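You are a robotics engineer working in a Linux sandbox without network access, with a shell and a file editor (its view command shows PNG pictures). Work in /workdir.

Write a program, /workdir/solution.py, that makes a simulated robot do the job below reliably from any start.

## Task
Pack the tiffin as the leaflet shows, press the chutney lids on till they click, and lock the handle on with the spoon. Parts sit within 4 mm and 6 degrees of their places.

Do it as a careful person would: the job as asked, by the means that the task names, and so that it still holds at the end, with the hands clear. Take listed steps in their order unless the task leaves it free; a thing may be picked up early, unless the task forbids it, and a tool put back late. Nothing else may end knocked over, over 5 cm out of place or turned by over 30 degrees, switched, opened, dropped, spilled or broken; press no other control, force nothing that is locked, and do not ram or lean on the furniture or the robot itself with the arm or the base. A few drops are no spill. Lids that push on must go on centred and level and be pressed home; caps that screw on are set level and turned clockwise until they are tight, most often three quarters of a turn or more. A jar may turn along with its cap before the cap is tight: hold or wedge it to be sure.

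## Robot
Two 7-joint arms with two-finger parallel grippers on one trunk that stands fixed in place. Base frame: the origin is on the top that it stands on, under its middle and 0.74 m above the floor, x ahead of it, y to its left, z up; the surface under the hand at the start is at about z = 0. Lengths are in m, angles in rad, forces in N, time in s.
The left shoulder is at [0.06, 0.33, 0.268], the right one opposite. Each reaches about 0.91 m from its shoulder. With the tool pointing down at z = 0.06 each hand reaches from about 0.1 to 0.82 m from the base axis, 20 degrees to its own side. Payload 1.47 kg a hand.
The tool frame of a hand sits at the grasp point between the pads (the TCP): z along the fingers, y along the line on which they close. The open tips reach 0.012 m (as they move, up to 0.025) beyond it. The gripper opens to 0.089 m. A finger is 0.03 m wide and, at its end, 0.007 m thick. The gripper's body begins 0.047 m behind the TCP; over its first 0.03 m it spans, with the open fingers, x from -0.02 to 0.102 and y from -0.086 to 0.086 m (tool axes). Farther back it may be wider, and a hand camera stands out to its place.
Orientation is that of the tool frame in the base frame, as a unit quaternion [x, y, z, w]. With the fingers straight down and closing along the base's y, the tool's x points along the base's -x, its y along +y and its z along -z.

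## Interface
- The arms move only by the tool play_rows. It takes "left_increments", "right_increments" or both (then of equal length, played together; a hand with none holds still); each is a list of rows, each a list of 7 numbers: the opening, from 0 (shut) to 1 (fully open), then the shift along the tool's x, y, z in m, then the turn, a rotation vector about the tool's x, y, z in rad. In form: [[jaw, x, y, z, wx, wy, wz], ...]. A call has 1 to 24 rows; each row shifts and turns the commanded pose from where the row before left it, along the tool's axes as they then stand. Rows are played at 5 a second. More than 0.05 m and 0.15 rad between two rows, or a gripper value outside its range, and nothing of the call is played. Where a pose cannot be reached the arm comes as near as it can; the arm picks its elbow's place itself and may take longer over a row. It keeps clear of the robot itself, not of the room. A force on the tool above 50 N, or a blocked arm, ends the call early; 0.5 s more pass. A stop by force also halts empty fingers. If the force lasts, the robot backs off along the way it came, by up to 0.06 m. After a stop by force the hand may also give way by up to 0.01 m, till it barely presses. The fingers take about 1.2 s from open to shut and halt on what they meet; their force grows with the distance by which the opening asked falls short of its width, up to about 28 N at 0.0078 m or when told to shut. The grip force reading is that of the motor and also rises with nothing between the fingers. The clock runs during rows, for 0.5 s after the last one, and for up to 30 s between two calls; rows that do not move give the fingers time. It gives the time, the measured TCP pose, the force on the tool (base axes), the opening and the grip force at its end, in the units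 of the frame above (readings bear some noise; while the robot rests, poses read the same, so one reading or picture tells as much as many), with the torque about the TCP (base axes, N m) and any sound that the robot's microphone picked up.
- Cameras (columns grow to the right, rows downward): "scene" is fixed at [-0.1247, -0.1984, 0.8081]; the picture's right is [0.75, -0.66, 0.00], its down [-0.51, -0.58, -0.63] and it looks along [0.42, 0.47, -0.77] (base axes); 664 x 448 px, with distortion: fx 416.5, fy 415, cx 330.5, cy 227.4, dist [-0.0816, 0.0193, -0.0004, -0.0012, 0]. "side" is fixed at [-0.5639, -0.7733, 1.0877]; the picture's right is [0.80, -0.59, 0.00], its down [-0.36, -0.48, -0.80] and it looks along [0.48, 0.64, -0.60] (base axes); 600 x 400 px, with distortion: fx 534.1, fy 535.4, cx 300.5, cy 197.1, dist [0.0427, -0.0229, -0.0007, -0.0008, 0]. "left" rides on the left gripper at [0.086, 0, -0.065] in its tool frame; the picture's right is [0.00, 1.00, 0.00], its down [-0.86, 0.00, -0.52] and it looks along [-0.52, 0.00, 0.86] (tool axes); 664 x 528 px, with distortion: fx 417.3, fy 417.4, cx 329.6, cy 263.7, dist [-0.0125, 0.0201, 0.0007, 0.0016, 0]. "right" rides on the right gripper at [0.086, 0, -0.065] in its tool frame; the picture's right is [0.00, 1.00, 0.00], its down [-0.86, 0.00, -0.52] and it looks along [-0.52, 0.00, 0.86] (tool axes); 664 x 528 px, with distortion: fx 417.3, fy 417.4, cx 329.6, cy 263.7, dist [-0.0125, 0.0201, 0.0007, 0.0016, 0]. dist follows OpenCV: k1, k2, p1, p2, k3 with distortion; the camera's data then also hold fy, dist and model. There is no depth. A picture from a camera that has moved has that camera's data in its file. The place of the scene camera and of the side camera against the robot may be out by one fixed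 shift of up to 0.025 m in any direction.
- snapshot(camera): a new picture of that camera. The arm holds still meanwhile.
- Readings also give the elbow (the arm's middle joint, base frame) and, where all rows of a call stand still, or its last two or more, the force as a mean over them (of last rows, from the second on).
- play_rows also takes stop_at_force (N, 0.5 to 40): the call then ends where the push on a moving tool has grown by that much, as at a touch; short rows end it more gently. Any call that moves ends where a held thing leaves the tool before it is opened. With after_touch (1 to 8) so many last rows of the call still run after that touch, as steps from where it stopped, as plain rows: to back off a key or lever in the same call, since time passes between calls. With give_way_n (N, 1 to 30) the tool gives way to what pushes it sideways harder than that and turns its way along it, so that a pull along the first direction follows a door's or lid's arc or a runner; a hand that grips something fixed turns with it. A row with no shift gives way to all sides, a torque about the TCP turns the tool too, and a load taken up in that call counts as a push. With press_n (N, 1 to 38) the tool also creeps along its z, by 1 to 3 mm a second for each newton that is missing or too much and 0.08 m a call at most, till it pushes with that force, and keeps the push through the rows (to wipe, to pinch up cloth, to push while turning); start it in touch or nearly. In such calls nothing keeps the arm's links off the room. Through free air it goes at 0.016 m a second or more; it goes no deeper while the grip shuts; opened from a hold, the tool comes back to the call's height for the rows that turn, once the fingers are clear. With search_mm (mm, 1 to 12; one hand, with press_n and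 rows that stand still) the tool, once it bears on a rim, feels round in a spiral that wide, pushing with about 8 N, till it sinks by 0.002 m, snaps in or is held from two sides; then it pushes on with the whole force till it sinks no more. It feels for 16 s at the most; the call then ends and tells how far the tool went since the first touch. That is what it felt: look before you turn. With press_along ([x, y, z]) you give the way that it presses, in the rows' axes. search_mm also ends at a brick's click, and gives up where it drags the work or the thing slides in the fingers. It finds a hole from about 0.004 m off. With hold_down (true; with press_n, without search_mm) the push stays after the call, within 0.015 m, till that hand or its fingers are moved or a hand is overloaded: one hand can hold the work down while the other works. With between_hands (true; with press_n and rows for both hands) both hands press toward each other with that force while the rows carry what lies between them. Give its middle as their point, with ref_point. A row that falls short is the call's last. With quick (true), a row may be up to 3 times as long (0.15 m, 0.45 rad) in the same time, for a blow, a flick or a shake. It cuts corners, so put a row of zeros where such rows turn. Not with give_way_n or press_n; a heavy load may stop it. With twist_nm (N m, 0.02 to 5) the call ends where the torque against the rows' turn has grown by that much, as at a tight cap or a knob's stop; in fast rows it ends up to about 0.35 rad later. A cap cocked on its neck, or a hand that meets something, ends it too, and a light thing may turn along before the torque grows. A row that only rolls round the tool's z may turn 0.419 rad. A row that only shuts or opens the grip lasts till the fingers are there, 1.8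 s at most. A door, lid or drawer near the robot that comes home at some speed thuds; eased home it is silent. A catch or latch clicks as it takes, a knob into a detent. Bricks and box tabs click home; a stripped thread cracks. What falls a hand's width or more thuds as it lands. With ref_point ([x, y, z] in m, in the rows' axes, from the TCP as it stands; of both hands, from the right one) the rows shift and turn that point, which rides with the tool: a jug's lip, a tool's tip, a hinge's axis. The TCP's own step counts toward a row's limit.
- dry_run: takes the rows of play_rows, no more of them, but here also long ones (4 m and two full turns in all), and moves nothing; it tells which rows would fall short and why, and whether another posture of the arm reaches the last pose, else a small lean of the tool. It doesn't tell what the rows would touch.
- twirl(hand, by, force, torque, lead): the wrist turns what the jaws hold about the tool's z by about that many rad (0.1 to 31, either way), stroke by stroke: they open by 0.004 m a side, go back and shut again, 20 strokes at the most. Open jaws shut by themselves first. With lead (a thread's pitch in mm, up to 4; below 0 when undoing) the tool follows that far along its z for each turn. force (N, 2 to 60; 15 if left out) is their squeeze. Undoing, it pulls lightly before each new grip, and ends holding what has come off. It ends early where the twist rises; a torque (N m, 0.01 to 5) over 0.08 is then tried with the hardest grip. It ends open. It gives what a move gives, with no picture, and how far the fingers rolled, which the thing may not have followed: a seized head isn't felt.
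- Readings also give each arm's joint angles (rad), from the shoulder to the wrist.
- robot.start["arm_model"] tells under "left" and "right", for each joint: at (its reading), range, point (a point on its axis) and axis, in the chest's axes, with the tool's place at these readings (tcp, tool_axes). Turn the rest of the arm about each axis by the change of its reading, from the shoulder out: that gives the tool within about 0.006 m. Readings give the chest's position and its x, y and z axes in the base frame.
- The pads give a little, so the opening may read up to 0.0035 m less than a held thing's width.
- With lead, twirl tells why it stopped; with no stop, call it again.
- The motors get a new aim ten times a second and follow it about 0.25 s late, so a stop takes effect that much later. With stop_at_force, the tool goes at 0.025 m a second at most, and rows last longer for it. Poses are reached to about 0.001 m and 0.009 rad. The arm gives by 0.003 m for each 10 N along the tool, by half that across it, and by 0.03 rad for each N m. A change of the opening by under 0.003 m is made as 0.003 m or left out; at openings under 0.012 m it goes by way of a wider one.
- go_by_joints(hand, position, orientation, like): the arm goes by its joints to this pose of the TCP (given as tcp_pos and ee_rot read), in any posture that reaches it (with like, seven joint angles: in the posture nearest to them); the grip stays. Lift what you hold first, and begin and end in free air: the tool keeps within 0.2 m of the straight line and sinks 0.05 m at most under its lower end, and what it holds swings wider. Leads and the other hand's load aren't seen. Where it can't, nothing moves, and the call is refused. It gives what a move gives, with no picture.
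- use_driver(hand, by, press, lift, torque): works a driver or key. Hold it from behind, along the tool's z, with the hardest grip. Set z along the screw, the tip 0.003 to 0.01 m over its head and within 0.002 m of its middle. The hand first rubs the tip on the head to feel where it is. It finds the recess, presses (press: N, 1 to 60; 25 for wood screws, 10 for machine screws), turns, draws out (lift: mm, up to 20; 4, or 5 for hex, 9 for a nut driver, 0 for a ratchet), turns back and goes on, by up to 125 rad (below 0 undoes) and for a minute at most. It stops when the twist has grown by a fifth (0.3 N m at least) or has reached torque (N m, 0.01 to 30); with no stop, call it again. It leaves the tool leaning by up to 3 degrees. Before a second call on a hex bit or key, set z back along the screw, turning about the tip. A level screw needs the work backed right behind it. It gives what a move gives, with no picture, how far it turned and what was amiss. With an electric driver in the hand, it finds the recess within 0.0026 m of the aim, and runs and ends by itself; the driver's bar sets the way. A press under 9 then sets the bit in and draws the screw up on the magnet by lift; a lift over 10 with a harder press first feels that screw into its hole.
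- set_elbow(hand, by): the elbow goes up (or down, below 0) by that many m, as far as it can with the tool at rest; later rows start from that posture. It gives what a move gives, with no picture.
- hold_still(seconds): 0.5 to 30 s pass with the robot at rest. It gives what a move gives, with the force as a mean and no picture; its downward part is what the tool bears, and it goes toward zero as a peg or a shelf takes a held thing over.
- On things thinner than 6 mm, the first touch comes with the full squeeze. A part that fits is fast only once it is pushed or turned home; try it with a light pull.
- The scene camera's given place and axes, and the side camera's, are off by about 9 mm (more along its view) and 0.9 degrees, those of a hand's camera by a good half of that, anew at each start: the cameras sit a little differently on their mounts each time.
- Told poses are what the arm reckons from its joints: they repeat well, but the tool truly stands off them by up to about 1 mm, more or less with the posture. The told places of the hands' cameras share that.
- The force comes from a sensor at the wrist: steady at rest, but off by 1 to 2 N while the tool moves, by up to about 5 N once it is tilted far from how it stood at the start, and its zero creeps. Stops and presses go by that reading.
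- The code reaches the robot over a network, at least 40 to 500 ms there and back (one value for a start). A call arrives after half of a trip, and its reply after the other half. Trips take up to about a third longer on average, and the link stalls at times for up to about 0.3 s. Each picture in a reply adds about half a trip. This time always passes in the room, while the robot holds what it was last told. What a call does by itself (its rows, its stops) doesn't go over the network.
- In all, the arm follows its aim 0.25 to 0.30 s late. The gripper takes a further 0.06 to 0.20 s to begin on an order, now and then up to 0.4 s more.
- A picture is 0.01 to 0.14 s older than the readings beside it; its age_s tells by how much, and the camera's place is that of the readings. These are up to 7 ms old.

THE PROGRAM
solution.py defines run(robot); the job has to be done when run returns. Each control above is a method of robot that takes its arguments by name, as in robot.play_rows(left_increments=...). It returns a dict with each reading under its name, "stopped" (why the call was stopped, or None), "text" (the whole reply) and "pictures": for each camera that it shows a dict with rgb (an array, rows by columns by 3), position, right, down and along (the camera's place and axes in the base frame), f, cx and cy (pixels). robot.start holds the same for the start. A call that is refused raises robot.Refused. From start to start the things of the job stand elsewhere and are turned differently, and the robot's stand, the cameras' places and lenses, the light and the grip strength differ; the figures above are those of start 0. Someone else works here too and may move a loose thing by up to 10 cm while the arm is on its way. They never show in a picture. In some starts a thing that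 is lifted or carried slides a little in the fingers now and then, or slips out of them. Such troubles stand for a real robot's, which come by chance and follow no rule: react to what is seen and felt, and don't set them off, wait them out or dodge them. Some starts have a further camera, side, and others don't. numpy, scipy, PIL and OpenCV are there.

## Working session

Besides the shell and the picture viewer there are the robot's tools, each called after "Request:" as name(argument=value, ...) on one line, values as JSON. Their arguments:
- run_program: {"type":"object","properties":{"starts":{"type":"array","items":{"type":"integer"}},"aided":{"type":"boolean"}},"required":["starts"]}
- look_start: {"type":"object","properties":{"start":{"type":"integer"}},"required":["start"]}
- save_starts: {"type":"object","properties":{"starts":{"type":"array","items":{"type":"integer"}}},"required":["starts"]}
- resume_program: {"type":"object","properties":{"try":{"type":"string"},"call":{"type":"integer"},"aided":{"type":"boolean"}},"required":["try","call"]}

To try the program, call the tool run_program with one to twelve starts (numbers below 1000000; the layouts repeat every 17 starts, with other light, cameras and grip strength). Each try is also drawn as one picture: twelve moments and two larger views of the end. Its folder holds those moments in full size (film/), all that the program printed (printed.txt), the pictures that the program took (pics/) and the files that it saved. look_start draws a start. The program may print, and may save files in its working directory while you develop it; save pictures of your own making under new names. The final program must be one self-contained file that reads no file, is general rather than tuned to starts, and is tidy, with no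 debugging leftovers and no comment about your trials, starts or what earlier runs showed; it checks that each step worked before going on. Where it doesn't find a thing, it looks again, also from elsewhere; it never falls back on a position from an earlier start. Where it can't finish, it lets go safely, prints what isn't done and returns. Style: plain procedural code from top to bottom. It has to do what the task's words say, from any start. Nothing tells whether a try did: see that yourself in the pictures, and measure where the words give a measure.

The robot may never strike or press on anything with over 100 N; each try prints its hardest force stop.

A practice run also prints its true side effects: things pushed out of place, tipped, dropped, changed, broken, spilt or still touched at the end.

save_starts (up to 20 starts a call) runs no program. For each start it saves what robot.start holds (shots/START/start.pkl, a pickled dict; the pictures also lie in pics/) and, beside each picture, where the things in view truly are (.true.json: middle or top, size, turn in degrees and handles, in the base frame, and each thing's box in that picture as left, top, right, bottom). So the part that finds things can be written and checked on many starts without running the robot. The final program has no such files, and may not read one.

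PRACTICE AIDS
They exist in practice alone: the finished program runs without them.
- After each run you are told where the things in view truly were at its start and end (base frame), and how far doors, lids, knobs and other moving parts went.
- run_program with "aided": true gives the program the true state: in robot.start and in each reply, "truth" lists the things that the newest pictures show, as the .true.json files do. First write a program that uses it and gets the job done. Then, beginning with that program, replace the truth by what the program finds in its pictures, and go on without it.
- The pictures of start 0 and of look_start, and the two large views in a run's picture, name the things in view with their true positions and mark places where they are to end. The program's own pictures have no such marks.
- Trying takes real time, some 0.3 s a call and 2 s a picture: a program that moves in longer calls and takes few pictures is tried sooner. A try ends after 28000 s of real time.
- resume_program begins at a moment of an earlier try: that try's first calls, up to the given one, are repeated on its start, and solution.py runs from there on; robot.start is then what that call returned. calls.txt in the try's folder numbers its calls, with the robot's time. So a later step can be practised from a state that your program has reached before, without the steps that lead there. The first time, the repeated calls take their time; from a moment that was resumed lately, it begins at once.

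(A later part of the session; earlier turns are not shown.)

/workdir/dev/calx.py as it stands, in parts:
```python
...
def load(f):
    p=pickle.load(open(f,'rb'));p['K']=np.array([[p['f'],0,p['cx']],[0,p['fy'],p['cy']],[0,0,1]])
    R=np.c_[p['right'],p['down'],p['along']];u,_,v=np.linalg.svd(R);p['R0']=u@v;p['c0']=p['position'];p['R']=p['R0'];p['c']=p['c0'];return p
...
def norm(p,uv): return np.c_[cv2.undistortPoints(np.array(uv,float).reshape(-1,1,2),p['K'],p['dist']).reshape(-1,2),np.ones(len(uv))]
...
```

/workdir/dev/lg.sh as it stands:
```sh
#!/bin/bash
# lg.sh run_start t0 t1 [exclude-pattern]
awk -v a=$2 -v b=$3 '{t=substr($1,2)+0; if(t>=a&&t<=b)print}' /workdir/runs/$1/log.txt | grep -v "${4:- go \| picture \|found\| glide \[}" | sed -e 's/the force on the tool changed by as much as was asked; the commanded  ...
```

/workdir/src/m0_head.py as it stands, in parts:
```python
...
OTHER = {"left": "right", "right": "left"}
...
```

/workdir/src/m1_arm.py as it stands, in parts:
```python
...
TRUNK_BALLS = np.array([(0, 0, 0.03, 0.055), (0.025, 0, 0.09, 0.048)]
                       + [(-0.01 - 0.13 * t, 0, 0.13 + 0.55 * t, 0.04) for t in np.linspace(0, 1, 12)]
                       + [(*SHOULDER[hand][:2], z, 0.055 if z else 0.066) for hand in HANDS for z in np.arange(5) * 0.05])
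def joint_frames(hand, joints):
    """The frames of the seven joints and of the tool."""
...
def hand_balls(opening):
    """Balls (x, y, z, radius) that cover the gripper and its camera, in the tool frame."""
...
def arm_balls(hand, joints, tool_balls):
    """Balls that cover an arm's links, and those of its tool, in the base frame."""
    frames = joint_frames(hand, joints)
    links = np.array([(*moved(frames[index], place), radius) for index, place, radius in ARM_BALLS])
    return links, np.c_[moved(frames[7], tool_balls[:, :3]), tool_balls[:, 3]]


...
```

Request:
run_program(starts=[17,18,19,20,21,22], aided=true)

```text
start 17: the program ran to its end; ended at 1341 s after 637 calls; force stops 0; side effects: none; picture: runs/018_start17/film.png
truly, at the start (base frame, m): tiffin carrier middle [0.254, 0.364, 0.09], turned -90.0 degrees; two-part tiffin tin middle [0.098, 0.518, 0.025], turned 175.0 degrees; two-part tiffin tin middle [0.176, 0.673, 0.025], turned -169.0 degrees; four-part tiffin tin middle [0.386, 0.739, 0.025], turned 137.0 degrees; shallow tiffin cover middle [0.396, 0.47, 0.009], turned -89.0 degrees; carrying handle middle [0.411, 0.322, 0.025], turned -2.0 degrees; locking spoon middle [0.45, 0.132, 0.019], turned -87.0 degrees; cheela roll middle [0.236, 0.238, 0.015], turned -4.0 degrees; cheela roll middle [0.233, 0.179, 0.015], turned 1.0 degrees; laddu middle [0.2, 0.121, 0.019], turned 88.0 degrees; laddu middle [0.197, 0.059, 0.019], turned 158.0 degrees; laddu middle [0.262, 0.118, 0.019], turned -132.0 degrees; laddu middle [0.259, 0.056, 0.019], turned -62.0 degrees; mint chutney pot middle [0.125, -0.072, 0.014], turned -137.0 degrees; tomato chutney pot middle [0.381, 0.171, 0.014], turned 24.0 degrees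; chutney pot lid middle [0.628, 0.04, 0.005], turned 91.0 degrees
truly, at the end (base frame, m): tiffin carrier middle [0.255, 0.363, 0.09], turned -89.0 degrees; two-part tiffin tin middle [0.255, 0.364, 0.073], turned 92.0 degrees; two-part tiffin tin middle [0.255, 0.364, 0.029], turned 92.0 degrees; four-part tiffin tin middle [0.386, 0.739, 0.025], turned 137.0 degrees; shallow tiffin cover middle [0.396, 0.47, 0.009], turned -89.0 degrees; carrying handle middle [0.411, 0.322, 0.025], turned -2.0 degrees; locking spoon middle [0.45, 0.132, 0.019], turned -87.0 degrees; cheela roll middle [0.236, 0.363, 0.021], turned 92.0 degrees; cheela roll middle [0.275, 0.364, 0.021], turned 93.0 degrees; laddu middle [0.2, 0.121, 0.019], turned 88.0 degrees; laddu middle [0.197, 0.059, 0.019], turned 158.0 degrees; laddu middle [0.262, 0.118, 0.019], turned -132.0 degrees; laddu middle [0.259, 0.056, 0.019], turned -62.0 degrees; mint chutney pot middle [0.125, -0.072, 0.014], turned -137.0 degrees; tomato chutney pot middle [0.284, 0.364, 0.068], turned 69.0 degrees; chutney pot lid middle [0.628, 0.04, 0.005], turned 91.0 degrees
Not done: green pot
{'refused': 78, ' plan ': 46}
lower l [0. 1. 0.]; 1roll l [0.3 1. 0. ] y1.0; 2roll l [0.7 1. 0. ]; middle l [-1. 0. -0.] y1.0; red pot l [-0.5 0.5 0. ]; green pot l [ 432.7 -109.1 -54. ]

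start 18: the program ran to its end; ended at 1526 s after 801 calls; force stops 0; side effects: none; picture: runs/018_start18/film.png
truly, at the start (base frame, m): tiffin carrier middle [0.249, 0.307, 0.09], turned -83.0 degrees; two-part tiffin tin middle [0.196, 0.485, 0.025], turned 16.0 degrees; two-part tiffin tin middle [0.236, 0.679, 0.025], turned -130.0 degrees; four-part tiffin tin middle [0.459, 0.607, 0.025], turned -98.0 degrees; shallow tiffin cover middle [0.435, 0.398, 0.009], turned -108.0 degrees; carrying handle middle [0.441, 0.238, 0.025], turned 4.0 degrees; locking spoon middle [0.433, 0.0, 0.019], turned -89.0 degrees; cheela roll middle [0.236, 0.155, 0.015], turned -23.0 degrees; cheela roll middle [0.215, 0.099, 0.015], turned -18.0 degrees; laddu middle [0.165, 0.054, 0.019], turned 69.0 degrees; laddu middle [0.143, -0.004, 0.019], turned 139.0 degrees; laddu middle [0.223, 0.032, 0.019], turned -151.0 degrees; laddu middle [0.201, -0.026, 0.019], turned -81.0 degrees; mint chutney pot middle [0.555, 0.045, 0.014], turned -1.0 degrees; tomato chutney pot middle [0.495, -0.065, 0.014], turned 173.0 degrees; chutney pot lid middle [0.36, -0.053, 0.005], turned -92.0 degrees
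truly, at the end (base frame, m): tiffin carrier middle [0.25, 0.308, 0.09], turned -82.0 degrees; two-part tiffin tin middle [0.25, 0.308, 0.073], turned -82.0 degrees; two-part tiffin tin middle [0.251, 0.308, 0.029], turned -82.0 degrees; four-part tiffin tin middle [0.251, 0.308, 0.117], turned 98.0 degrees; shallow tiffin cover middle [0.435, 0.398, 0.009], turned -108.0 degrees; carrying handle middle [0.441, 0.238, 0.025], turned 4.0 degrees; locking spoon middle [0.433, 0.0, 0.019], turned -89.0 degrees; cheela roll middle [0.269, 0.311, 0.021], turned -81.0 degrees; cheela roll middle [0.232, 0.305, 0.021], turned -82.0 degrees; laddu middle [0.165, 0.054, 0.019], turned 69.0 degrees; laddu middle [0.143, -0.004, 0.019], turned 139.0 degrees; laddu middle [0.276, 0.29, 0.112], turned -53.0 degrees; laddu middle [0.231, 0.324, 0.112], turned -77.0 degrees; mint chutney pot middle [0.222, 0.304, 0.068], turned 98.0 degrees; tomato chutney pot middle [0.277, 0.312, 0.068], turned 31.0 degrees; chutney pot lid middle [0.222, 0.304, 0.08], turned 172.0 degrees
Not done: second laddu
{'refused': 1, 'search': 11, ' plan ': 24}
lower l [1.1 0.9 0. ]; 1roll r [0.7 0.1 0. ]; 2roll l [0.5 0.8 0. ]; middle l [ 0. 0. -0.]; red pot l [-0.2 -1.2 0. ]; green pot l [-0.4 0.2 0. ]; red lid l None; green lid l [ 0.1 0.2 -0. ]; upper l [0.1 1. 0. ]; 1laddu l [-4.2 3.8 -1.5] t35; 1laddu l [-1.5 1.4 -1.5] t35; 2laddu l [ 2.7 6.5 -1.5] t35; 2laddu l [ 3.5 5.4 -1.5] t35; 2laddu l [ 3.7 6.4 -1.5] t35; 2laddu l [ 3.7 6.4 -1.5] t35; 2laddu l [ 3.7 6.4 -1.5] t35; 2laddu l [ 3.7 6.4 -1.5] t35; 2laddu l [ 3.7 6.4 -1.5] t35; 2laddu l [ 3.5 5.4 -1.5] t35; 2laddu l [ 2.7 6.5 -1.5] t35; 2laddu l [ 3.5 5.4 -1.5] t35

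start 19: the program ran to its end; ended at 952 s after 558 calls; force stops 0; side effects: none; picture: runs/018_start19/film.png
truly, at the start (base frame, m): tiffin carrier middle [0.257, 0.213, 0.09], turned 25.0 degrees; two-part tiffin tin middle [0.208, 0.401, 0.025], turned 80.0 degrees; two-part tiffin tin middle [0.222, 0.595, 0.025], turned 169.0 degrees; four-part tiffin tin middle [0.463, 0.556, 0.025], turned 17.0 degrees; shallow tiffin cover middle [0.449, 0.304, 0.009], turned -70.0 degrees; carrying handle middle [0.464, 0.159, 0.025], turned 0.0 degrees; locking spoon middle [0.446, -0.107, 0.019], turned -83.0 degrees; cheela roll middle [0.284, 0.056, 0.015], turned -2.0 degrees; cheela roll middle [0.284, -0.004, 0.015], turned 3.0 degrees; laddu middle [0.253, -0.063, 0.019], turned 90.0 degrees; laddu middle [0.253, -0.125, 0.019], turned 160.0 degrees; laddu middle [0.315, -0.063, 0.019], turned -130.0 degrees; laddu middle [0.315, -0.125, 0.019], turned -60.0 degrees; mint chutney pot middle [0.076, 0.159, 0.014], turned -172.0 degrees; tomato chutney pot middle [0.585, -0.073, 0.014], turned 130.0 degrees; chutney pot lid middle [0.618, -0.163, 0.005], turned 76.0 degrees
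truly, at the end (base frame, m): tiffin carrier middle [0.256, 0.215, 0.09], turned 25.0 degrees; two-part tiffin tin middle [0.256, 0.216, 0.073], turned 25.0 degrees; two-part tiffin tin middle [0.256, 0.216, 0.029], turned -156.0 degrees; four-part tiffin tin middle [0.463, 0.556, 0.025], turned 17.0 degrees; shallow tiffin cover middle [0.449, 0.304, 0.009], turned -70.0 degrees; carrying handle middle [0.464, 0.159, 0.025], turned 0.0 degrees; locking spoon middle [0.446, -0.107, 0.019], turned -83.0 degrees; cheela roll middle [0.249, 0.232, 0.021], turned 24.0 degrees; cheela roll middle [0.264, 0.197, 0.021], turned -156.0 degrees; laddu middle [0.245, -0.067, 0.018], turned 94.0 degrees; laddu middle [0.254, -0.134, 0.018], turned 164.0 degrees; laddu middle [0.324, -0.065, 0.018], turned -126.0 degrees; laddu middle [0.32, -0.117, 0.018], turned -55.0 degrees; mint chutney pot middle [0.076, 0.159, 0.014], turned -172.0 degrees; tomato chutney pot middle [0.243, 0.243, 0.068], turned 125.0 degrees; chutney pot lid middle [0.618, -0.163, 0.005], turned 76.0 degrees
Not done: green pot
{'refused': 81, 'left the tool': 2, ' plan ': 49}
lower l [ 0.9 -0.4 0. ] y-1.0; 1roll r [ 1.7 -1.1 0. ] y-1.0; 2roll r [ 0.5 -1.1 0. ] y-1.0; middle l [ 0.4 0.9 -0. ]; red pot r [0.1 2.4 0. ]; green pot r [-186.8 53.8 -54. ]

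start 20: the program ran to its end; ended at 1476 s after 673 calls; force stops 0; side effects: none; picture: runs/018_start20/film.png
truly, at the start (base frame, m): tiffin carrier middle [0.295, 0.005, 0.09], turned -87.0 degrees; two-part tiffin tin middle [0.228, 0.185, 0.025], turned 70.0 degrees; two-part tiffin tin middle [0.218, 0.373, 0.025], turned 118.0 degrees; four-part tiffin tin middle [0.5, 0.364, 0.025], turned -94.0 degrees; shallow tiffin cover middle [0.436, 0.17, 0.009], turned -79.0 degrees; carrying handle middle [0.459, -0.034, 0.025], turned 2.0 degrees; locking spoon middle [0.489, -0.243, 0.019], turned -89.0 degrees; cheela roll middle [0.322, -0.168, 0.015], turned -1.0 degrees; cheela roll middle [0.323, -0.228, 0.015], turned 4.0 degrees; laddu middle [0.293, -0.287, 0.019], turned 91.0 degrees; laddu middle [0.293, -0.349, 0.019], turned 161.0 degrees; laddu middle [0.355, -0.286, 0.019], turned -129.0 degrees; laddu middle [0.355, -0.348, 0.019], turned -59.0 degrees; mint chutney pot middle [0.436, -0.15, 0.014], turned 88.0 degrees; tomato chutney pot middle [0.085, -0.205, 0.014], turned -88.0 degrees; chutney pot lid middle [0.582, -0.243, 0.005], turned -152.0 degrees
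truly, at the end (base frame, m): tiffin carrier middle [0.295, 0.005, 0.09], turned -88.0 degrees; two-part tiffin tin middle [0.295, 0.006, 0.073], turned 92.0 degrees; two-part tiffin tin middle [0.296, 0.005, 0.029], turned 92.0 degrees; four-part tiffin tin middle [0.5, 0.364, 0.025], turned -94.0 degrees; shallow tiffin cover middle [0.436, 0.17, 0.009], turned -79.0 degrees; carrying handle middle [0.459, -0.034, 0.025], turned 2.0 degrees; locking spoon middle [0.489, -0.243, 0.019], turned -89.0 degrees; cheela roll middle [0.276, 0.005, 0.021], turned -89.0 degrees; cheela roll middle [0.315, 0.007, 0.021], turned -88.0 degrees; laddu middle [0.293, -0.287, 0.019], turned 91.0 degrees; laddu middle [0.293, -0.349, 0.019], turned 161.0 degrees; laddu middle [0.355, -0.286, 0.019], turned -129.0 degrees; laddu middle [0.355, -0.348, 0.019], turned -59.0 degrees; mint chutney pot middle [0.436, -0.15, 0.014], turned 88.0 degrees; tomato chutney pot middle [0.085, -0.205, 0.014], turned -88.0 degrees; chutney pot lid middle [0.582, -0.243, 0.005], turned -152.0 degrees
Not done: red pot
{'refused': 69, 'fall short': 5, ' plan ': 45}
lower l [-0. 0. 0.]; 1roll l [-1.3 1.1 0. ]; 2roll l [ 0.3 -0. 0. ] y-1.0; middle l [-1. 0. -0.]; red pot r [ 202.5 -245.7 -54. ]

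start 21: the program ran to its end; ended at 1625 s after 712 calls; force stops 0; side effects: none; picture: runs/018_start21/film.png
truly, at the start (base frame, m): tiffin carrier middle [0.132, 0.089, 0.09], turned 10.0 degrees; two-part tiffin tin middle [0.249, 0.271, 0.025], turned -104.0 degrees; two-part tiffin tin middle [0.144, 0.485, 0.025], turned -116.0 degrees; four-part tiffin tin middle [0.37, 0.441, 0.025], turned 7.0 degrees; shallow tiffin cover middle [0.407, 0.268, 0.009], turned -95.0 degrees; carrying handle middle [0.316, 0.126, 0.025], turned -5.0 degrees; locking spoon middle [0.459, -0.131, 0.019], turned -90.0 degrees; cheela roll middle [0.216, -0.062, 0.015], turned 12.0 degrees; cheela roll middle [0.23, -0.12, 0.015], turned 17.0 degrees; laddu middle [0.214, -0.185, 0.019], turned 104.0 degrees; laddu middle [0.229, -0.245, 0.019], turned 174.0 degrees; laddu middle [0.275, -0.17, 0.019], turned -116.0 degrees; laddu middle [0.29, -0.23, 0.019], turned -46.0 degrees; mint chutney pot middle [0.383, -0.095, 0.014], turned 86.0 degrees; tomato chutney pot middle [0.558, -0.272, 0.014], turned 1.0 degrees; chutney pot lid middle [0.407, 0.009, 0.005], turned 103.0 degrees
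truly, at the end (base frame, m): tiffin carrier middle [0.131, 0.095, 0.09], turned 9.0 degrees; two-part tiffin tin middle [0.132, 0.095, 0.029], turned -170.0 degrees; two-part tiffin tin middle [0.131, 0.095, 0.073], turned 9.0 degrees; four-part tiffin tin middle [0.131, 0.096, 0.117], turned 10.0 degrees; shallow tiffin cover middle [0.407, 0.268, 0.009], turned -95.0 degrees; carrying handle middle [0.316, 0.126, 0.025], turned -5.0 degrees; locking spoon middle [0.459, -0.131, 0.019], turned -90.0 degrees; cheela roll middle [0.128, 0.114, 0.021], turned 9.0 degrees; cheela roll middle [0.135, 0.076, 0.021], turned 10.0 degrees; laddu middle [0.159, 0.079, 0.112], turned -108.0 degrees; laddu middle [0.103, 0.114, 0.112], turned -155.0 degrees; laddu middle [0.148, 0.124, 0.112], turned 58.0 degrees; laddu middle [0.112, 0.071, 0.112], turned 15.0 degrees; mint chutney pot middle [0.136, 0.066, 0.068], turned 51.0 degrees; tomato chutney pot middle [0.126, 0.121, 0.068], turned 145.0 degrees; chutney pot lid middle [0.136, 0.066, 0.08], turned -155.0 degrees
Not done: fourth laddu
{'refused': 18, ' plan ': 26}
lower r [0.2 1. 0. ]; 1roll r [-0.5 1.4 0. ] y-1.0; 2roll r [0.8 0.6 0. ]; middle l [ 0.8 -1.2 -0. ]; red pot r [ 0.7 -1.2 0. ]; green pot r [ 0.7 -2.1 0. ]; red lid r None; green lid r [ 0.7 -2.1 -0. ]; upper l [0.2 1. 0. ]; 1laddu l [-1.2 3.8 -1.5] t35; 1laddu r [-0.2 3.6 -1.5] t35; 2laddu r [-1.5 3.8 -1.5] t35; 2laddu r [-1.7 2.8 -1.5] t35; 2laddu r [-0.9 1.7 -1.5] t35; 3laddu l [-2.5 2.1 -1.5] t35; 3laddu l [-2.5 2.1 -1.5] t35; 4laddu l [ 3.2 1.8 -1.5] t35; 4laddu l [ 3.2 1.8 -1.5] t35; 1laddu l [-0.7 4. -1.5] t35

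start 22: the program ran to its end; ended at 1753 s after 877 calls; force stops 0; side effects: none; picture: runs/018_start22/film.png
truly, at the start (base frame, m): tiffin carrier middle [0.27, 0.11, 0.09], turned -83.0 degrees; two-part tiffin tin middle [0.213, 0.286, 0.025], turned -76.0 degrees; two-part tiffin tin middle [0.157, 0.48, 0.025], turned -7.0 degrees; four-part tiffin tin middle [0.468, 0.462, 0.025], turned 1.0 degrees; shallow tiffin cover middle [0.456, 0.273, 0.009], turned -99.0 degrees; carrying handle middle [0.446, 0.125, 0.025], turned -2.0 degrees; locking spoon middle [0.499, -0.137, 0.019], turned -93.0 degrees; cheela roll middle [0.198, -0.048, 0.015], turned -4.0 degrees; cheela roll middle [0.196, -0.108, 0.015], turned 1.0 degrees; laddu middle [0.163, -0.166, 0.019], turned 88.0 degrees; laddu middle [0.162, -0.228, 0.019], turned 158.0 degrees; laddu middle [0.225, -0.168, 0.019], turned -132.0 degrees; laddu middle [0.224, -0.23, 0.019], turned -62.0 degrees; mint chutney pot middle [0.34, -0.27, 0.014], turned 82.0 degrees; tomato chutney pot middle [0.542, -0.302, 0.014], turned 7.0 degrees; chutney pot lid middle [0.602, -0.164, 0.005], turned 96.0 degrees
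truly, at the end (base frame, m): tiffin carrier middle [0.265, 0.109, 0.09], turned -83.0 degrees; two-part tiffin tin middle [0.264, 0.109, 0.029], turned -83.0 degrees; two-part tiffin tin middle [0.264, 0.11, 0.073], turned -84.0 degrees; four-part tiffin tin middle [0.265, 0.109, 0.117], turned -84.0 degrees; shallow tiffin cover middle [0.456, 0.273, 0.009], turned -99.0 degrees; carrying handle middle [0.446, 0.125, 0.025], turned -2.0 degrees; locking spoon middle [0.499, -0.137, 0.019], turned -93.0 degrees; cheela roll middle [0.283, 0.112, 0.021], turned -83.0 degrees; cheela roll middle [0.245, 0.107, 0.021], turned -84.0 degrees; laddu middle [0.163, -0.166, 0.019], turned 88.0 degrees; laddu middle [0.162, -0.228, 0.019], turned 158.0 degrees; laddu middle [0.291, 0.091, 0.112], turned -63.0 degrees; laddu middle [0.241, 0.131, 0.112], turned -105.0 degrees; mint chutney pot middle [0.236, 0.105, 0.068], turned 13.0 degrees; tomato chutney pot middle [0.293, 0.112, 0.068], turned 43.0 degrees; chutney pot lid middle [0.236, 0.105, 0.08], turned 162.0 degrees
Not done: third laddu
{'refused': 80, 'left the tool': 1, ' plan ': 61}
lower r [-0.1 -1. 0. ]; 1roll r [-0.9 -1.8 0. ]; 2roll r [-0.5 -1.1 0. ]; middle l [-1.1 -0.9 -0. ] y-1.0; red pot r [-0.6 -0.2 0. ]; green pot r [-1.5 -0.5 0. ]; red lid r None; green lid r [ 0.4 -0.8 -0. ]; upper l [0. 0. 0.] y-1.0; 1laddu l [-4.7 4.1 -1.5] t35; 1laddu l [-4.7 4.1 -1.5] t35; 1laddu l [-4.7 4.1 -1.5] t35; 1laddu r [-1. 1.6 -1.5] t35; 1laddu r [-1. 1.6 -1.5] t35; 2laddu l [-2.8 0.9 -1.5] t35; 3laddu l [43. 1.6 -1.5] t35
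```

```bash
cd /workdir; for s in 17 19 20; do echo == $s; grep "refused\|fall short" runs/018_start$s/log.txt | sed 's/  */ /g; s/it found no way there; nothing moved//' | awk 'NR%7==1 || /fall short/' | cut -c1-260 | head -14; done; echo; grep -n "second laddu l" runs/018_start18/log.txt | head -3
```

```text
== 17
[598.4] refused left [ 2.0825 0.5225 -0.9169 1.835 -2.6597 -1.0248 -0.6002] 
[653.5] refused left [-1.1651 -0.5553 2.36 1.8667 -2.656 -0.9201 -1.9133] 
[736.6] refused left [-1.1662 -0.5568 2.3606 1.8643 -2.6554 -0.9211 -2.1751] 
[790.1] refused left [ 1.9854 0.5565 -0.7811 1.8648 -2.6556 -0.9209 1.238 ] 
[856.0] refused left [ 1.9747 0.5583 -0.7803 1.8621 -2.6549 -0.9221 -2.4365] 
[915.7] refused left [-1.0713 -0.5339 2.2334 1.8167 -2.6551 -1.0319 2.8034] 
[1016.1] refused left [ 1.9791 0.5613 -0.7791 1.8574 -2.6538 -0.924 2.2823] 
[1087.0] refused left [ 0.5339 0.8846 1.3199 1.9396 2.1789 -1.151 -0.368 ] 
[1139.2] refused left [ 0.6617 0.6778 1.0683 1.9054 2.4294 -0.9991 0.746 ] 
[1199.0] refused left [ 2.0693 0.5318 -0.9097 1.8201 -2.656 -1.0305 -2.6976] 
[1263.6] refused left [ 0.6615 0.685 1.0663 1.895 2.4256 -1.0044 -1.0919] 
[1341.0] refused left [ 0.5358 0.8886 1.3201 1.9351 2.1763 -1.1543 -0.8919] 
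== 19
[604.4] refused right [-0.0144 0.1872 1.5346 2.0841 0. 0.9559 2.0342] 
[634.6] refused right [-0.0144 0.1872 1.5346 2.0841 0. 0.9559 2.0342] 
[667.3] refused right [-0.0144 0.1872 1.5346 2.0841 0. 0.9559 2.0342] 
[698.9] refused right [-0.0144 0.1872 1.5346 2.0841 0. 0.9559 2.0342] 
[736.7] refused right [-0.0144 0.1872 1.5346 2.0841 0. 0.9559 2.0342] 
[766.5] refused right [-0.0144 0.1872 1.5346 2.0841 0. 0.9559 2.0342] 
[799.2] refused right [-0.0144 0.1872 1.5346 2.0841 0. 0.9559 2.0342] 
[829.3] refused right [-0.0144 0.1872 1.5346 2.0841 0. 0.9559 2.0342] 
[851.5] refused right [-0.0144 0.1872 1.5346 2.0841 0. 0.9559 2.0342] 
[887.4] refused right [-0.0144 0.1872 1.5346 2.0841 0. 0.9559 2.0342] 
[913.4] refused right [-0.0144 0.1872 1.5346 2.0841 0. 0.9559 2.0342] 
[940.0] refused right [-0.0144 0.1872 1.5346 2.0841 0. 0.9559 2.0342] 
== 20
[547.1] refused left [1.2643 0.2841 0.2477 2.1574 0. 0.5104 2.8047] 
[609.8] refused left [ 1.711 0.2776 -0.1781 2.1627 -0. 0.5016 -2.906 ] 
[680.3] refused left [ 0.4333 0.6246 1.156 2.1047 -0.8848 0.7235 -2.5925] 
[756.3] refused left [ 0.7746 0.3857 0.7785 2.1342 -0.5704 0.5877 -2.506 ] 
[817.9] refused left [ 2.1288 0.3643 -0.6575 2.1037 0.5751 0.6427 2.1227] 
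[876.0] said dry_run right hand would fall short: row 1 (row 1: the arm would meet the robot's body; short by 0.006 m and 0.0 rad; no clear posture reaches the last pose from here; it does with the tool turned by [-0.122, -0.227, 0.035] rad about the base axes
[924.5] said dry_run right hand would fall short: row 1 (row 1: the arm would meet the robot's body; short by 0.008 m and 0.0 rad; no clear posture reaches the last pose from here; it does with the tool turned by [-0.244, -0.07, 0.052] rad about the base axes)
[963.3] said dry_run right hand would fall short: row 1 (row 1: joint 1, 5, 7 at its end (1 is at the shoulder); short by 0.011 m and 0.0 rad; another posture of the arm reaches the last pose)
[1013.5] refused right [ 0.475 -0.4258 0.6896 2.7068 -2.8778 -0.9983 2.7555] 
[1084.5] refused right [-0.7121 0.6817 2.4677 2.5833 2.8458 -1.3184 -2.4377] 
[1141.7] said dry_run right hand would fall short: row 1 (row 1: joint 1, 5 at its end (1 is at the shoulder); short by 0.011 m and 0.0 rad; another posture of the arm reaches the last pose)
[1211.9] refused right [ 0.3208 -0.3662 0.9338 2.7509 -2.8503 -0.8377 2.5436] 
[1275.0] refused right [ 0.3024 -0.7907 0.624 2.4486 -2.8972 -1.4871 2.0247] 
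[1361.3] said dry_run right hand would fall short: row 1 (row 1: joint 1, 5 at its end (1 is at the shoulder); short by 0.011 m and 0.0 rad; another posture of the arm reaches the last pose)

678:[1144.4] ! second laddu l seen [2.1 5.3 0.5] true [ 2.7  6.5 -1.5] y0.0 t35/0
707:[1182.7] ! second laddu l seen [2.9 4.3 0.2] true [ 3.5  5.4 -1.5] y0.0 t35/0
736:[1221.1] ! second laddu l seen [2.6 5.2 0.6] true [ 3.7  6.4 -1.5] y0.0 t35/0
```

```bash
cd /workdir && cat > dev/t_ref.py <<'EOF'
exec(open('dev/lay.py').read())
import re
def vec(l,k=0):return np.array(re.findall(r'\[([^\]]*)\]',l)[1+k].split(),float)
R=[]
for d in sorted(sum((glob.glob(f'runs/{r}_*') for r in sys.argv[1:]),[])):
    J={};seen=set()
    for l in open(d+'/log.txt'):
        w=l.split()
        if len(w)>3 and w[1] in('go','refused'):
            h=w[2];j=vec(l)
            if OTHER[h] in J and h in J and (h,w[1],tuple(j.round(1))) not in seen:
                seen.add((h,w[1],tuple(j.round(1))));R.append((h,J[h],j,j,J[OTHER[h]],w[1]=='go',0.05,d))
            if w[1]=='go':J[h]=j
pickle.dump(R,open('/tmp/ref.pkl','wb'))
def gaps(r):
    links,tool=arm_balls(r[0],r[2],hand_balls(r[6]));b=np.vstack([links[2:],tool]);o=np.vstack(arm_balls(OTHER[r[0]],r[4],hand_balls(.05)))
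    def g(A,B):
        D=np.linalg.norm(A[:,None,:3]-B[None,:,:3],axis=2)-A[:,None,3]-B[None,:,3];i=np.unravel_index(D.argmin(),D.shape);return int(D.min()*1000),int(i[0]),int(i[1])
    return g(b,o),g(b[5:],links[:3]),g(b[1:],TRUNK_BALLS)
if __name__=='__main__':
  n={}
  for r in R:
    if not r[5]:
        n[r[7]]=n.get(r[7],0)+1
        if n[r[7]]%3==1:print(r[7][-2:],r[0],r[2].round(1),joint_frames(r[0],r[2])[7][:3,3].round(2),gaps(r))
EOF
python3 dev/t_ref.py 018 | sed 's/  */ /g'; dev/lg.sh 018_start18 1144 1183 ' go \| picture\| route'
```

```text
17 left [ 2.1 0.5 -0.9 1.8 -2.7 -1. -0.6] [ 0.12 -0.07 0.14] ((28, 6, 2), (193, 19, 0), (29, 2, 9))
17 left [-1.2 -0.6 2.4 1.9 -2.7 -0.9 -1.9] [ 0.13 -0.07 0.1 ] ((32, 6, 0), (234, 2, 2), (29, 2, 9))
17 left [ 2.1 0.5 -0.9 1.8 -2.7 -1. -2.2] [ 0.13 -0.07 0.14] ((28, 6, 2), (239, 15, 0), (29, 2, 9))
17 left [ 2.1 0.5 -0.9 1.8 -2.7 -1. -1.7] [ 0.13 -0.07 0.14] ((29, 6, 2), (238, 2, 2), (29, 2, 9))
17 left [ 2. 0.6 -0.8 1.9 -2.7 -0.9 2.5] [ 0.12 -0.07 0.1 ] ((29, 6, 0), (235, 2, 2), (27, 2, 9))
17 left [-1.1 -0.5 2.2 1.8 -2.7 -1. -2.4] [ 0.13 -0.07 0.14] ((28, 6, 2), (239, 2, 2), (29, 2, 9))
17 left [-1.3 0. 1.6 2.3 0. -1.3 -0.3] [0.56 0.17 0.59] ((345, 3, 4), (184, 0, 1), (219, 0, 18))
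17 left [ 2. 0.6 -0.8 1.9 -2.7 -0.9 2.3] [ 0.12 -0.07 0.1 ] ((29, 6, 0), (235, 2, 2), (27, 2, 9))
17 left [ 0.5 0.9 1.3 1.9 2.2 -1.1 0.7] [ 0.12 -0.07 0.1 ] ((14, 5, 2), (196, 19, 1), (36, 18, 1))
17 left [ 0.8 0.6 0.8 1.9 2.7 -0.9 0.5] [ 0.12 -0.07 0.1 ] ((15, 5, 2), (208, 19, 1), (44, 14, 1))
17 left [ 0.5 0.9 1.3 1.9 2.2 -1.1 0.9] [ 0.12 -0.07 0.1 ] ((14, 5, 2), (194, 19, 1), (43, 5, 6))
17 left [-1.1 -0.5 2.2 1.8 -2.7 -1. -2.7] [ 0.13 -0.07 0.14] ((27, 6, 2), (239, 2, 2), (28, 2, 9))
17 left [ 0.7 0.7 1.1 1.9 2.4 -1. -1.1] [ 0.13 -0.07 0.1 ] ((12, 5, 2), (234, 2, 2), (48, 15, 1))
17 left [ 0.5 0.9 1.3 1.9 2.2 -1.2 -0.9] [ 0.13 -0.07 0.1 ] ((13, 5, 2), (233, 2, 2), (46, 5, 6))
18 right [1.2 0.1 0. 1.7 0. 1.3 1.6] [0.24 0.15 0.28] ((66, 6, 3), (304, 0, 2), (142, 1, 10))
19 right [-0. 0.2 1.5 2.1 0. 1. 2. ] [0.08 0.16 0.22] ((5, 20, 1), (240, 0, 0), (68, 5, 8))
20 left [1.3 0.3 0.2 2.2 0. 0.5 2.8] [ 0.08 -0.2 0.1 ] ((11, 23, 0), (251, 0, 2), (29, 25, 23))
20 left [ 1.7 0.3 -0.2 2.2 -0. 0.5 -2.9] [ 0.08 -0.2 0.1 ] ((9, 7, 2), (250, 0, 2), (31, 25, 23))
20 left [ 1.2 0.3 0.3 2.2 -0.3 0.5 -2.7] [ 0.08 -0.2 0.1 ] ((9, 7, 2), (251, 0, 2), (31, 25, 23))
20 left [ 0.4 0.7 1.2 2.1 -0.9 0.7 -2.9] [ 0.08 -0.2 0.1 ] ((11, 23, 0), (240, 0, 1), (29, 25, 23))
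20 left [ 1.6 0.3 -0.1 2.1 0.3 0.6 2.3] [ 0.08 -0.2 0.1 ] ((8, 23, 0), (255, 0, 2), (30, 25, 23))
20 right [-2.6 0.6 -2.8 2.6 -2.8 -1.3 -2.7] [ 0.09 -0.2 0.22] ((336, 5, 1), (7, 9, 1), (36, 8, 23))
20 right [-0.7 0.7 2.5 2.6 2.8 -1.3 -2.4] [ 0.08 -0.2 0.22] ((263, 5, 1), (0, 21, 0), (56, 8, 23))
20 right [ 0.3 -0.4 0.9 2.8 -2.9 -0.8 2.5] [ 0.08 -0.2 0.1 ] ((245, 5, 1), (19, 18, 0), (29, 25, 23))
20 right [ 0.3 -0.8 0.6 2.4 -2.9 -1.5 2. ] [ 0.08 -0.2 0.28] ((296, 24, 1), (5, 12, 0), (63, 15, 23))
20 right [ 0.1 -0.5 1. 2.8 -2.7 -0.9 2.3] [ 0.08 -0.2 0.1 ] ((257, 5, 1), (14, 18, 0), (29, 25, 23))
20 right [ 0.2 -0.5 0.8 2.7 -2.8 -1. 2.8] [ 0.08 -0.2 0.14] ((281, 5, 1), (-1, 21, 0), (38, 25, 23))
21 right [ 1.4 -0.1 0. 2.1 0. 1.1 -0.3] [0.13 0.09 0.25] ((23, 24, 1), (253, 0, 2), (69, 5, 9))
22 left [ 1.4 0.1 0. 1.9 -0. 1.1 0.1] [ 0.16 -0.16 0.22] ((11, 24, 0), (280, 0, 2), (103, 23, 23))
[1144.4] track carrier 0.73 moved [ 0.1 0.1 -0.1 0. -0. 8.1] true [-0.4 -1. 1.4] y0.1 t0/0 inspect
[1144.4] track upper tin 0.88 moved [ 0.6 0.2 -0.1 0. -0. -18.7] true [-0.8 -0.8 0.1] y-0.1 t0/0 inspect
[1144.4] track first laddu 0.8 moved [ 0.2 0.1 -0.2 -0. -0. 0. ] true [-0.5 -1.1 -1.5] y0.0 t35/0 inspect
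[1144.4] track second laddu 0.73 moved [ 2.1 5.3 0.5 0. 0. -0. ] true [-0.4 -0.6 -1.9] y0.0 t35/0 inspect
[1144.4] ! second laddu l seen [2.1 5.3 0.5] true [ 2.7 6.5 -1.5] y0.0 t35/0
[1144.4] plan second laddu 2.9 left [ 0.0624 -1.1356 -0. 2.8065 0. 1.4707 -0.581 ] [-0.2008 -1.1813 0.1701 2.8106 0.1575 1.5079 -0.7367] False
[1154.4] glide [240.6 318.7 198.6] [-0. -0.3 0.4 -0. -0. -4.3] [0.3 0.2 0.1] 0.0384
[1155.5] track second laddu 0.66 moved [-0.3 -0. 0. -0. -0. -0. ] true [ 1. 0.2 -1.9] y0.0 t35/0 pick second laddu
[1157.2] glide [240.9 318.6 177.6] [-0.3 0.1 0.2 -0. -0. -4.3] [0.4 0.5 0.2] 0.0384
[1160.4] glide [240.9 318.6 142.6] [-0.1 0.2 0.2 -0. -0. -4.3] [0.5 0.1 0.1] 0.0384
[1161.8] grip second laddu 0.0284 0.3 [0.2 0. 0.2]
[1162.7] glide [240.9 318.6 145.6] [-0. 0.1 -0.1 0.6 1.9 1.4] [0.4 0.3 0. ] 0.0284
[1164.5] glide [235. 320. 146.6] [-0.3 -0.1 0.1 0.6 1.9 1.4] [0.3 0.5 0.1] 0.0284
[1165.3] glide [235. 320. 146.1] [-0.2 -0.2 -0.4 -0. -0. 1.4] [0.4 0.4 0. ] 0.0284
[1168.3] said play_rows stopped in row 12 (left hand): FORCE
[1168.3] glide stop [-0.2 0.1 2.8] [0. 0.4 0.7]
[1168.3] lowered second laddu 0 -0.7 [0. 0.4 0.7]
[1174.2] glide [235. 320. 235.2] [ 0.1 0.2 0.7 -0. -0. 1.4] [ 0.4 0.3 -0.1] 0.0351
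[1182.7] track carrier 0.71 moved [ 0.1 -0. 0.1 0. -0. 16.3] true [-0.5 -1. 1.2] y-0.9 t0/0 inspect
[1182.7] track upper tin 0.88 moved [ -0.1 0.4 -0. -0. 0. -15. ] true [-0.8 -1.2 0. ] y-0.2 t0/0 inspect
[1182.7] track first laddu 0.79 moved [ 0.1 -0.2 0.1 -0. -0. 0. ] true [-0.6 -1.3 -1.7] y0.0 t35/0 inspect
[1182.7] track second laddu 0.73 moved [ 2.9 4.3 0.2 0. 0. -0. ] true [-0.4 -1. -1.7] y0.0 t35/0 inspect
[1182.7] ! second laddu l seen [2.9 4.3 0.2] true [ 3.5 5.4 -1.5] y0.0 t35/0
[1182.7] plan second laddu 2.8 left [ 0.0617 -1.1463 -0. 2.8097 0. 1.4782 -0.5804] [-0.2038 -1.1891 0.1685 2.8129 0.1565 1.5135 -0.7917] False
```

```bash
cd /workdir && for s in 18 21 22; do grep "laddu" runs/018_start$s/log.txt | grep "pick \| grip \| hold \|seen" | grep -v picture | sed 's/  */ /g; s/moved \[[^]]*\]//; s/off grip \[[^]]*\]//; s/ laddu//g; s/ y0.0//' | cut -c1-90 | head -$((s==21?32:7)); echo; done; python3 -c "
import json;d=json.load(open('shots/0/pics/000_scene.true.json'));print(type(d),[o for o in (d if isinstance(d,list) else d['things']) if 'laddu' in o['name']][:1])"
```

```text
[998.0] track first 0.83  true [ 0.6 -0.5 -1.3] t0/0 pick first
[1004.8] grip first 0.0312 10.0 [0.4 0.3 0.1]
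[1017.2] hold first 0.55  true [-1.8 -0.8 -1.1] t1/0 0.0312
[1017.2] track upper tin 0.82  true [-1.2 -1.1 0.2] y-0.3 t0/0 hold first
[1021.8] hold first 0.61  true [-2. -1.9 -1.2] t1/0 0.0312
[1021.8] track upper tin 0.72  true [-1.3 -1.1 0.2] y-0.3 t0/0 hold first
[1045.7] ! first l seen [-4.4 2.9 -0.1] true [-4.2 3.8 -1.5] t35/0

[1127.2] track first 0.76  true [ 1.3 1.2 -2.2] t35/0 pick first
[1135.6] grip first 0.0321 13.2 [-0.2 0.2 0.2]
[1152.2] hold first 0.67  true [ 1.8 0.1 -3.2] t34/0 0.0321
[1152.2] track upper tin 0.8  true [-0.1 -1.2 -0.1] y0.5 t0/0 hold first
[1158.0] hold first 0.76  true [ 1.7 -0.9 -2.8] t34/0 0.0321
[1158.0] track upper tin 0.61  true [ 0.1 -1.1 -0.1] y0.4 t0/0 hold first
[1180.3] ! first l seen [-1.1 2.9 0.3] true [-1.2 3.8 -1.5] t35/0
[1224.3] track first 0.6  true [-0.3 0.1 -2.4] t35/0 pick first
[1231.9] grip first 0.0284 0.9 [-0.5 -0.8 0. ]
[1264.1] ! first r seen [-0.7 1.9 0.7] true [-0.2 3.6 -1.5] t35/0
[1282.3] track second 0.85  true [ 1. 0.2 -2.5] t35/0 pick second
[1290.2] grip second 0.0313 9.5 [-0.8 -1.1 0.1]
[1304.3] hold second 0.63  true [ 1.7 -0.4 -4.6] t29/0 0.03
[1304.3] track upper tin 0.88  true [-0.3 0.4 -0.4] y0.6 t0/0 hold second
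[1310.0] hold second 0.67  true [ 1.5 0.5 -4. ] t29/0 0.0297
[1310.0] track upper tin 0.76  true [-0.1 0.2 -0.4] y0.5 t0/0 hold second
[1341.0] ! second r seen [-2. 2.7 0.2] true [-1.5 3.8 -1.5] t35/0
[1353.6] track second 0.62  true [ 1.4 0.2 -2.1] t35/1 pick second
[1361.6] grip second 0.0281 0.0 [-0.8 -0.9 -0.5]
[1395.8] ! second r seen [-1.6 1.9 -0. ] true [-1.7 2.8 -1.5] t35/0
[1408.2] track second 0.52  true [ 2.8 0. -2.1] t35/1 pick second
[1416.1] grip second 0.0281 0.2 [-0.6 -0.9 -0.5]
[1450.0] ! second r seen [-1.2 0.9 0. ] true [-0.9 1.7 -1.5] t35/0
[1488.8] track third 0.77  true [-0.6 1. -2.6] t35/0 pick third
[1497.0] grip third 0.0324 16.4 [-0.1 -0.4 1.1]
[1511.5] hold third 0.79  true [ 2.4 1.2 -3.3] t34/0 0.0324
[1511.5] track upper tin 0.88  true [-0.1 -0.9 -0.4] y0.4 t0/1 hold third
[1517.3] hold third 0.86  true [ 2.9 1. -3.3] t34/0 0.0324
[1517.3] track upper tin 0.79  true [-0.2 -1. -0.4] y0.4 t0/2 hold third
[1539.8] ! third l seen [-2.5 1.5 -0.2] true [-2.5 2.1 -1.5] t35/0
[1539.8] ! third l seen [-2.5 1.5 -0.2] true [-2.5 2.1 -1.5] t35/0
[1566.5] track fourth 0.62  true [ 0.1 0.9 -2.5] t35/0 pick fourth

[982.8] track first 0.77  true [-0.2 -0.3 -1.4] t0/0 pick first
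[989.8] grip first 0.0312 10.4 [-0.3 0.1 -0.7]
[1002.7] hold first 0.61  true [-0.8 -1. -0.9] t0/0 0.0312
[1002.7] track upper tin 0.86  true [-0.2 0.4 0.4] y-0.1 t0/0 hold first
[1007.6] hold first 0.64  true [-0.6 -0.3 -1.4] t0/0 0.0312
[1007.6] track upper tin 0.7  true [0. 0.5 0.4] y-0.3 t0/0 hold first
[1032.2] ! first l seen [-4.4 5.3 -0.1] true [-4.7 4.1 -1.5] t35/0

<class 'dict'> [{'name': 'laddu', 'centre': [0.2, 0.121, 0.019], 'size': [0.033, 0.033, 0.031], 'yaw': 88.0, 'tilt': 0, 'foot_top_z': [0.004, 0.035], 'box': [342, 298, 358, 313]}]
```

```bash
cd /workdir && for s in 21 22; do grep "track carrier.*inspect" runs/018_start$s/log.txt | sed 's/  */ /g;s/\[ /[/g' | awk '{x=substr($6,2);if(x*x+$7*$7>4)print}' | cut -c1-120; done; dev/lg.sh 018_start21 0 2000 | grep -A14 " touch " | cut -c1-110 | head -36; grep -h "left the tool" -B3 -A2 runs/018_start19/log.txt | sed 's/  */ /g' | cut -c1-150
```

```text
[1103.5] track carrier 0.78 moved [0.1 4.7 0.1 0. 0. 0.1] true [-0.4 -1.2 0.5] y0.4 t0/0 inspect
[279.3] track carrier 0.71 moved [0.2 -4.8 -0.6 0. -0. 0. ] true [-0.2 -0.2 0.7] y-0.5 t0/0 inspect
[874.2] touch [-0. 0.4 1.1] 3.141299473452802
[874.2] press [0. 0. 0.] [0. 0. 0.] [0. 0. 0.]
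[875.4] press [-0.3 -0.9 2.9] [ 0.1 0.5 -0.2] [-0.1 0. 0. ]
[876.5] press [-0.2 -0.6 5.9] [ 0.1 0.8 -0.5] [-0.3 0. 0. ]
[877.7] press [0. 0.2 8.6] [ 0. 0.8 -0.6] [-0.5 0.1 0. ]
[878.8] press [ 0.1 0.2 13.2] [ 0. 0.8 -0.9] [-0.8 -0. 0. ]
[879.9] press [-0.3 1.5 15.6] [ 0. 0.3 -1. ] [-1. 0.1 0. ]
[881.0] press [-0.4 0.2 19.2] [ 0.1 0.1 -1.2] [-1.1 0.1 0. ]
[882.1] press [-0.5 0.4 21.9] [ 0.2 -0.2 -1.6] [-1.4 0.1 0. ]
[883.2] said play_rows heard: snap
[883.2] press [ 0.3 0.8 24.5] [-0.2 -0.3 -2.3] [-1.6 0.1 0. ]
[890.8] route right 0 2
[895.8] route right 0 1
[902.4] track carrier 0.73 moved [-0.1 0. -0. 0. -0. 0.9] true [-0.5 -0.5 0.4] y0.1 t0/0 inspect
[902.4] track middle tin 0.91 moved [-0. 0. 0.2 -0. 0. 1. ] true [ 0.3 -0.2 -0.5] y0.3 t0/0 inspect
--
[990.4] touch [0.4 0.4 0.9] 3.1409652607292915
[990.4] press [0. 0. 0.] [0. 0. 0.] [0. 0. 0.]
[991.5] press [-0.3 -0.7 3.3] [ 0.1 0.5 -0.2] [ 0.2 0. -0. ]
[992.6] press [-0.2 -0.8 6.8] [-0.1 0.7 -0.3] [ 0.3 -0. -0. ]
[993.7] press [-0.3 -0.3 9.9] [ 0. 0.7 -0.5] [ 0.3 -0.3 -0. ]
[994.8] press [-0.1 0.5 12.7] [ 0. 0.5 -0.7] [ 0.5 -0.5 -0. ]
[995.9] said play_rows heard: snap
[995.9] press [-0.3 0.4 16.3] [-0.2 -0.1 -1.8] [ 0.7 -0.7 -0. ]
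[1003.5] route right 0 1
[1006.3] route right 0 1
[1012.8] track carrier 0.74 moved [ 0. 0.2 -0. 0. 0. -2. ] true [-0.5 -0.7 0.4] y0.2 t0/0 inspect
[1012.8] track middle tin 0.93 moved [ 0.1 0. 0.1 0. 0. -0.2] true [ 0.2 -0.5 -0.5] y0.4 t0/0 inspect
[1012.8] track red lid 0.76 moved [-0.1 -0. 0. -0. 0. -0. ] true None inspect
[1012.8] track green lid 0.69 moved [-0.2 -0.6 0.3 -0. -0. -0. ] true [-0.4 0.2 -0.7] y0.0 t0/0 inspect
[1012.8] ! green lid r seen [0. 0. 0.] true [ 0.7 -2.1 -0. ] y0.0 t0/0
[289.2] track first roll 0.78 moved [ 0.3 0.8 0. -0. -0. -4.8] true [-0.7 -0.6 1.3] y-0.2 t0/0 pick first roll
[290.9] glide [283.3 55.5 71.2] [-0.4 -0.2 -0. -4. -1.9 -5.7] [ 0.4 0.6 -0.6] 0.042
[294.3] glide [283.3 55.5 36.2] [-0.1 -0.1 -0. -2. -2. -5.7] [ 0.5 0.4 -0.7] 0.042
[297.1] said play_rows stopped in row 3 (right hand): the held thing left the tool; the commanded pose is now the measured one
[298.3] grip first roll 0.0252 1.7 [ 0.4 0.5 -0.5]
[307.0] glide [283.3 55.6 224.5] [ 0.6 -0.2 -0.2 0. 0. 0. ] [ 0.4 0.2 -1. ] 0.0252
--
[361.9] track second roll 0.84 moved [ 0.1 -0.5 0. -0. -0. -0.8] true [-0.4 -0.5 0.2] y-0.2 t0/0 pick second roll
[363.6] glide [283.6 -4.5 72.3] [ 0.3 -0.1 -1. 4. 0.1 -2.8] [ 0.3 0.2 -0.3] 0.042
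[366.8] glide [283.6 -4.5 37.3] [ 0.1 -0.2 -1.5 2. 0.1 -2.8] [ 0.5 0.4 -0.2] 0.042
[368.7] said play_rows stopped in row 3 (right hand): the held thing left the tool; the commanded pose is now the measured one
[369.9] grip second roll 0.0257 2.0 [0.5 0.2 0.4]
[378.6] glide [283.7 -4.4 224.5] [-0.1 1.1 0.3 0. 0. 0. ] [ 0.4 0.5 -0.9] 0.0257
```

```bash
cd /workdir && dev/lg.sh 018_start22 215 270 ' go \| picture\| route' | cut -c1-150; dev/lg.sh 018_start21 1035 1095 | cut -c1-150
```

```text
[215.9] track lower tin 0.86 moved [ 0.2 1. -0. -0. -0. -7.4] true [-0.8 -0.3 -0. ] y0.2 t0/0 pick lower tin
[217.8] glide [269.6 299.1 88. ] [-0.3 0.6 0.3 0.3 -2.8 2.9] [ 0.3 -0.5 0. ] 0.0253
[221.1] glide [269.6 299.1 53. ] [-0.6 0.4 0.9 0.3 -2.8 2.9] [ 0.3 -0.5 0.3] 0.0253
[223.0] grip lower tin 0.0045 26.5 [ 0.3 -0.7 0.2]
[232.0] REBASE [ 0.3 -0. -2. ]
[232.9] glide [269.6 299.1 244. ] [-0.1 -0.9 0. -2.5 -3.1 2.9] [ 0.1 -0.5 -0.7] 0.0045
[237.7] glide [327.2 117.1 241. ] [-0.1 0.3 0.1 2.6 3. -4.1] [ 0.3 -0.2 -0.9] 0.0045
[239.1] hold lower tin 0.72 off grip [-0.2 2.6 -1.6 9.1 -4. 9.7] true [-0.1 -2.2 -1.4] y-0.0 t0/1 0.0045
[239.1] track carrier 0.8 moved [ 0.1 0.5 0. 0. 0. -7.6] true [-0.5 -0.4 0.1] y-0.0 t0/0 hold lower tin
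[240.3] glide [325.3 115.9 244.6] [-0.1 0.2 -0.1 0.7 -2. -5.3] [ 0.2 0.2 -1.3] 0.0045
[251.3] REBASE [-1.3 0.6 1.4]
[256.8] glide [325.3 115.9 62.5] [ 0.5 1. 0.3 0.7 -2. -5.3] [ 0.2 -0.6 -1.1] 0.0045
[258.9] said play_rows stopped in row 7 (right hand): FORCE
[258.9] glide stop [0.6 0.9 5. ] [ 0.3 -0.4 0.3]
[258.9] lowered lower tin 0 1.5 [ 0.3 -0.4 0.3]
[266.3] REBASE [ 1.8 1. -0.2]
[269.4] glide [325.3 115.9 244. ] [-0.3 -0. 0.1 0.7 -2. -5.3] [-0.1 -0.9 -0.2] 0.016
[1037.2] route left 0 1
[1049.3] track upper tin 0.84 moved [-0.3 0.3 0. 0. 0. -3.2] true [ 0.1 0.4 -0.2] y0.5 t0/0 pick upper tin
[1057.7] grip upper tin 0.0043 26.7 [ 0.1 -0.1 0.2]
[1067.1] route left 0 1
[1072.4] hold upper tin 0.76 off grip [ 1.4 -0.9 -0.8 7.2 -6.2 3.2] true [-1.3 1.6 1.8] y0.2 t0/1 0.0043
[1072.4] track carrier 0.5 moved [-0.1 -0. 0. 0. -0. -5.7] true [-0. -1.6 0.6] y0.7 t0/0 hold upper tin
[1085.7] said play_rows stopped in row 8 (left hand): FORCE
[1085.7] glide stop [-0.5 0.2 3.3] [0. 0.1 0.6]
[1085.7] lowered upper tin 0 -0.2 [0. 0.1 0.6]
[1092.5] route left 0 1
```

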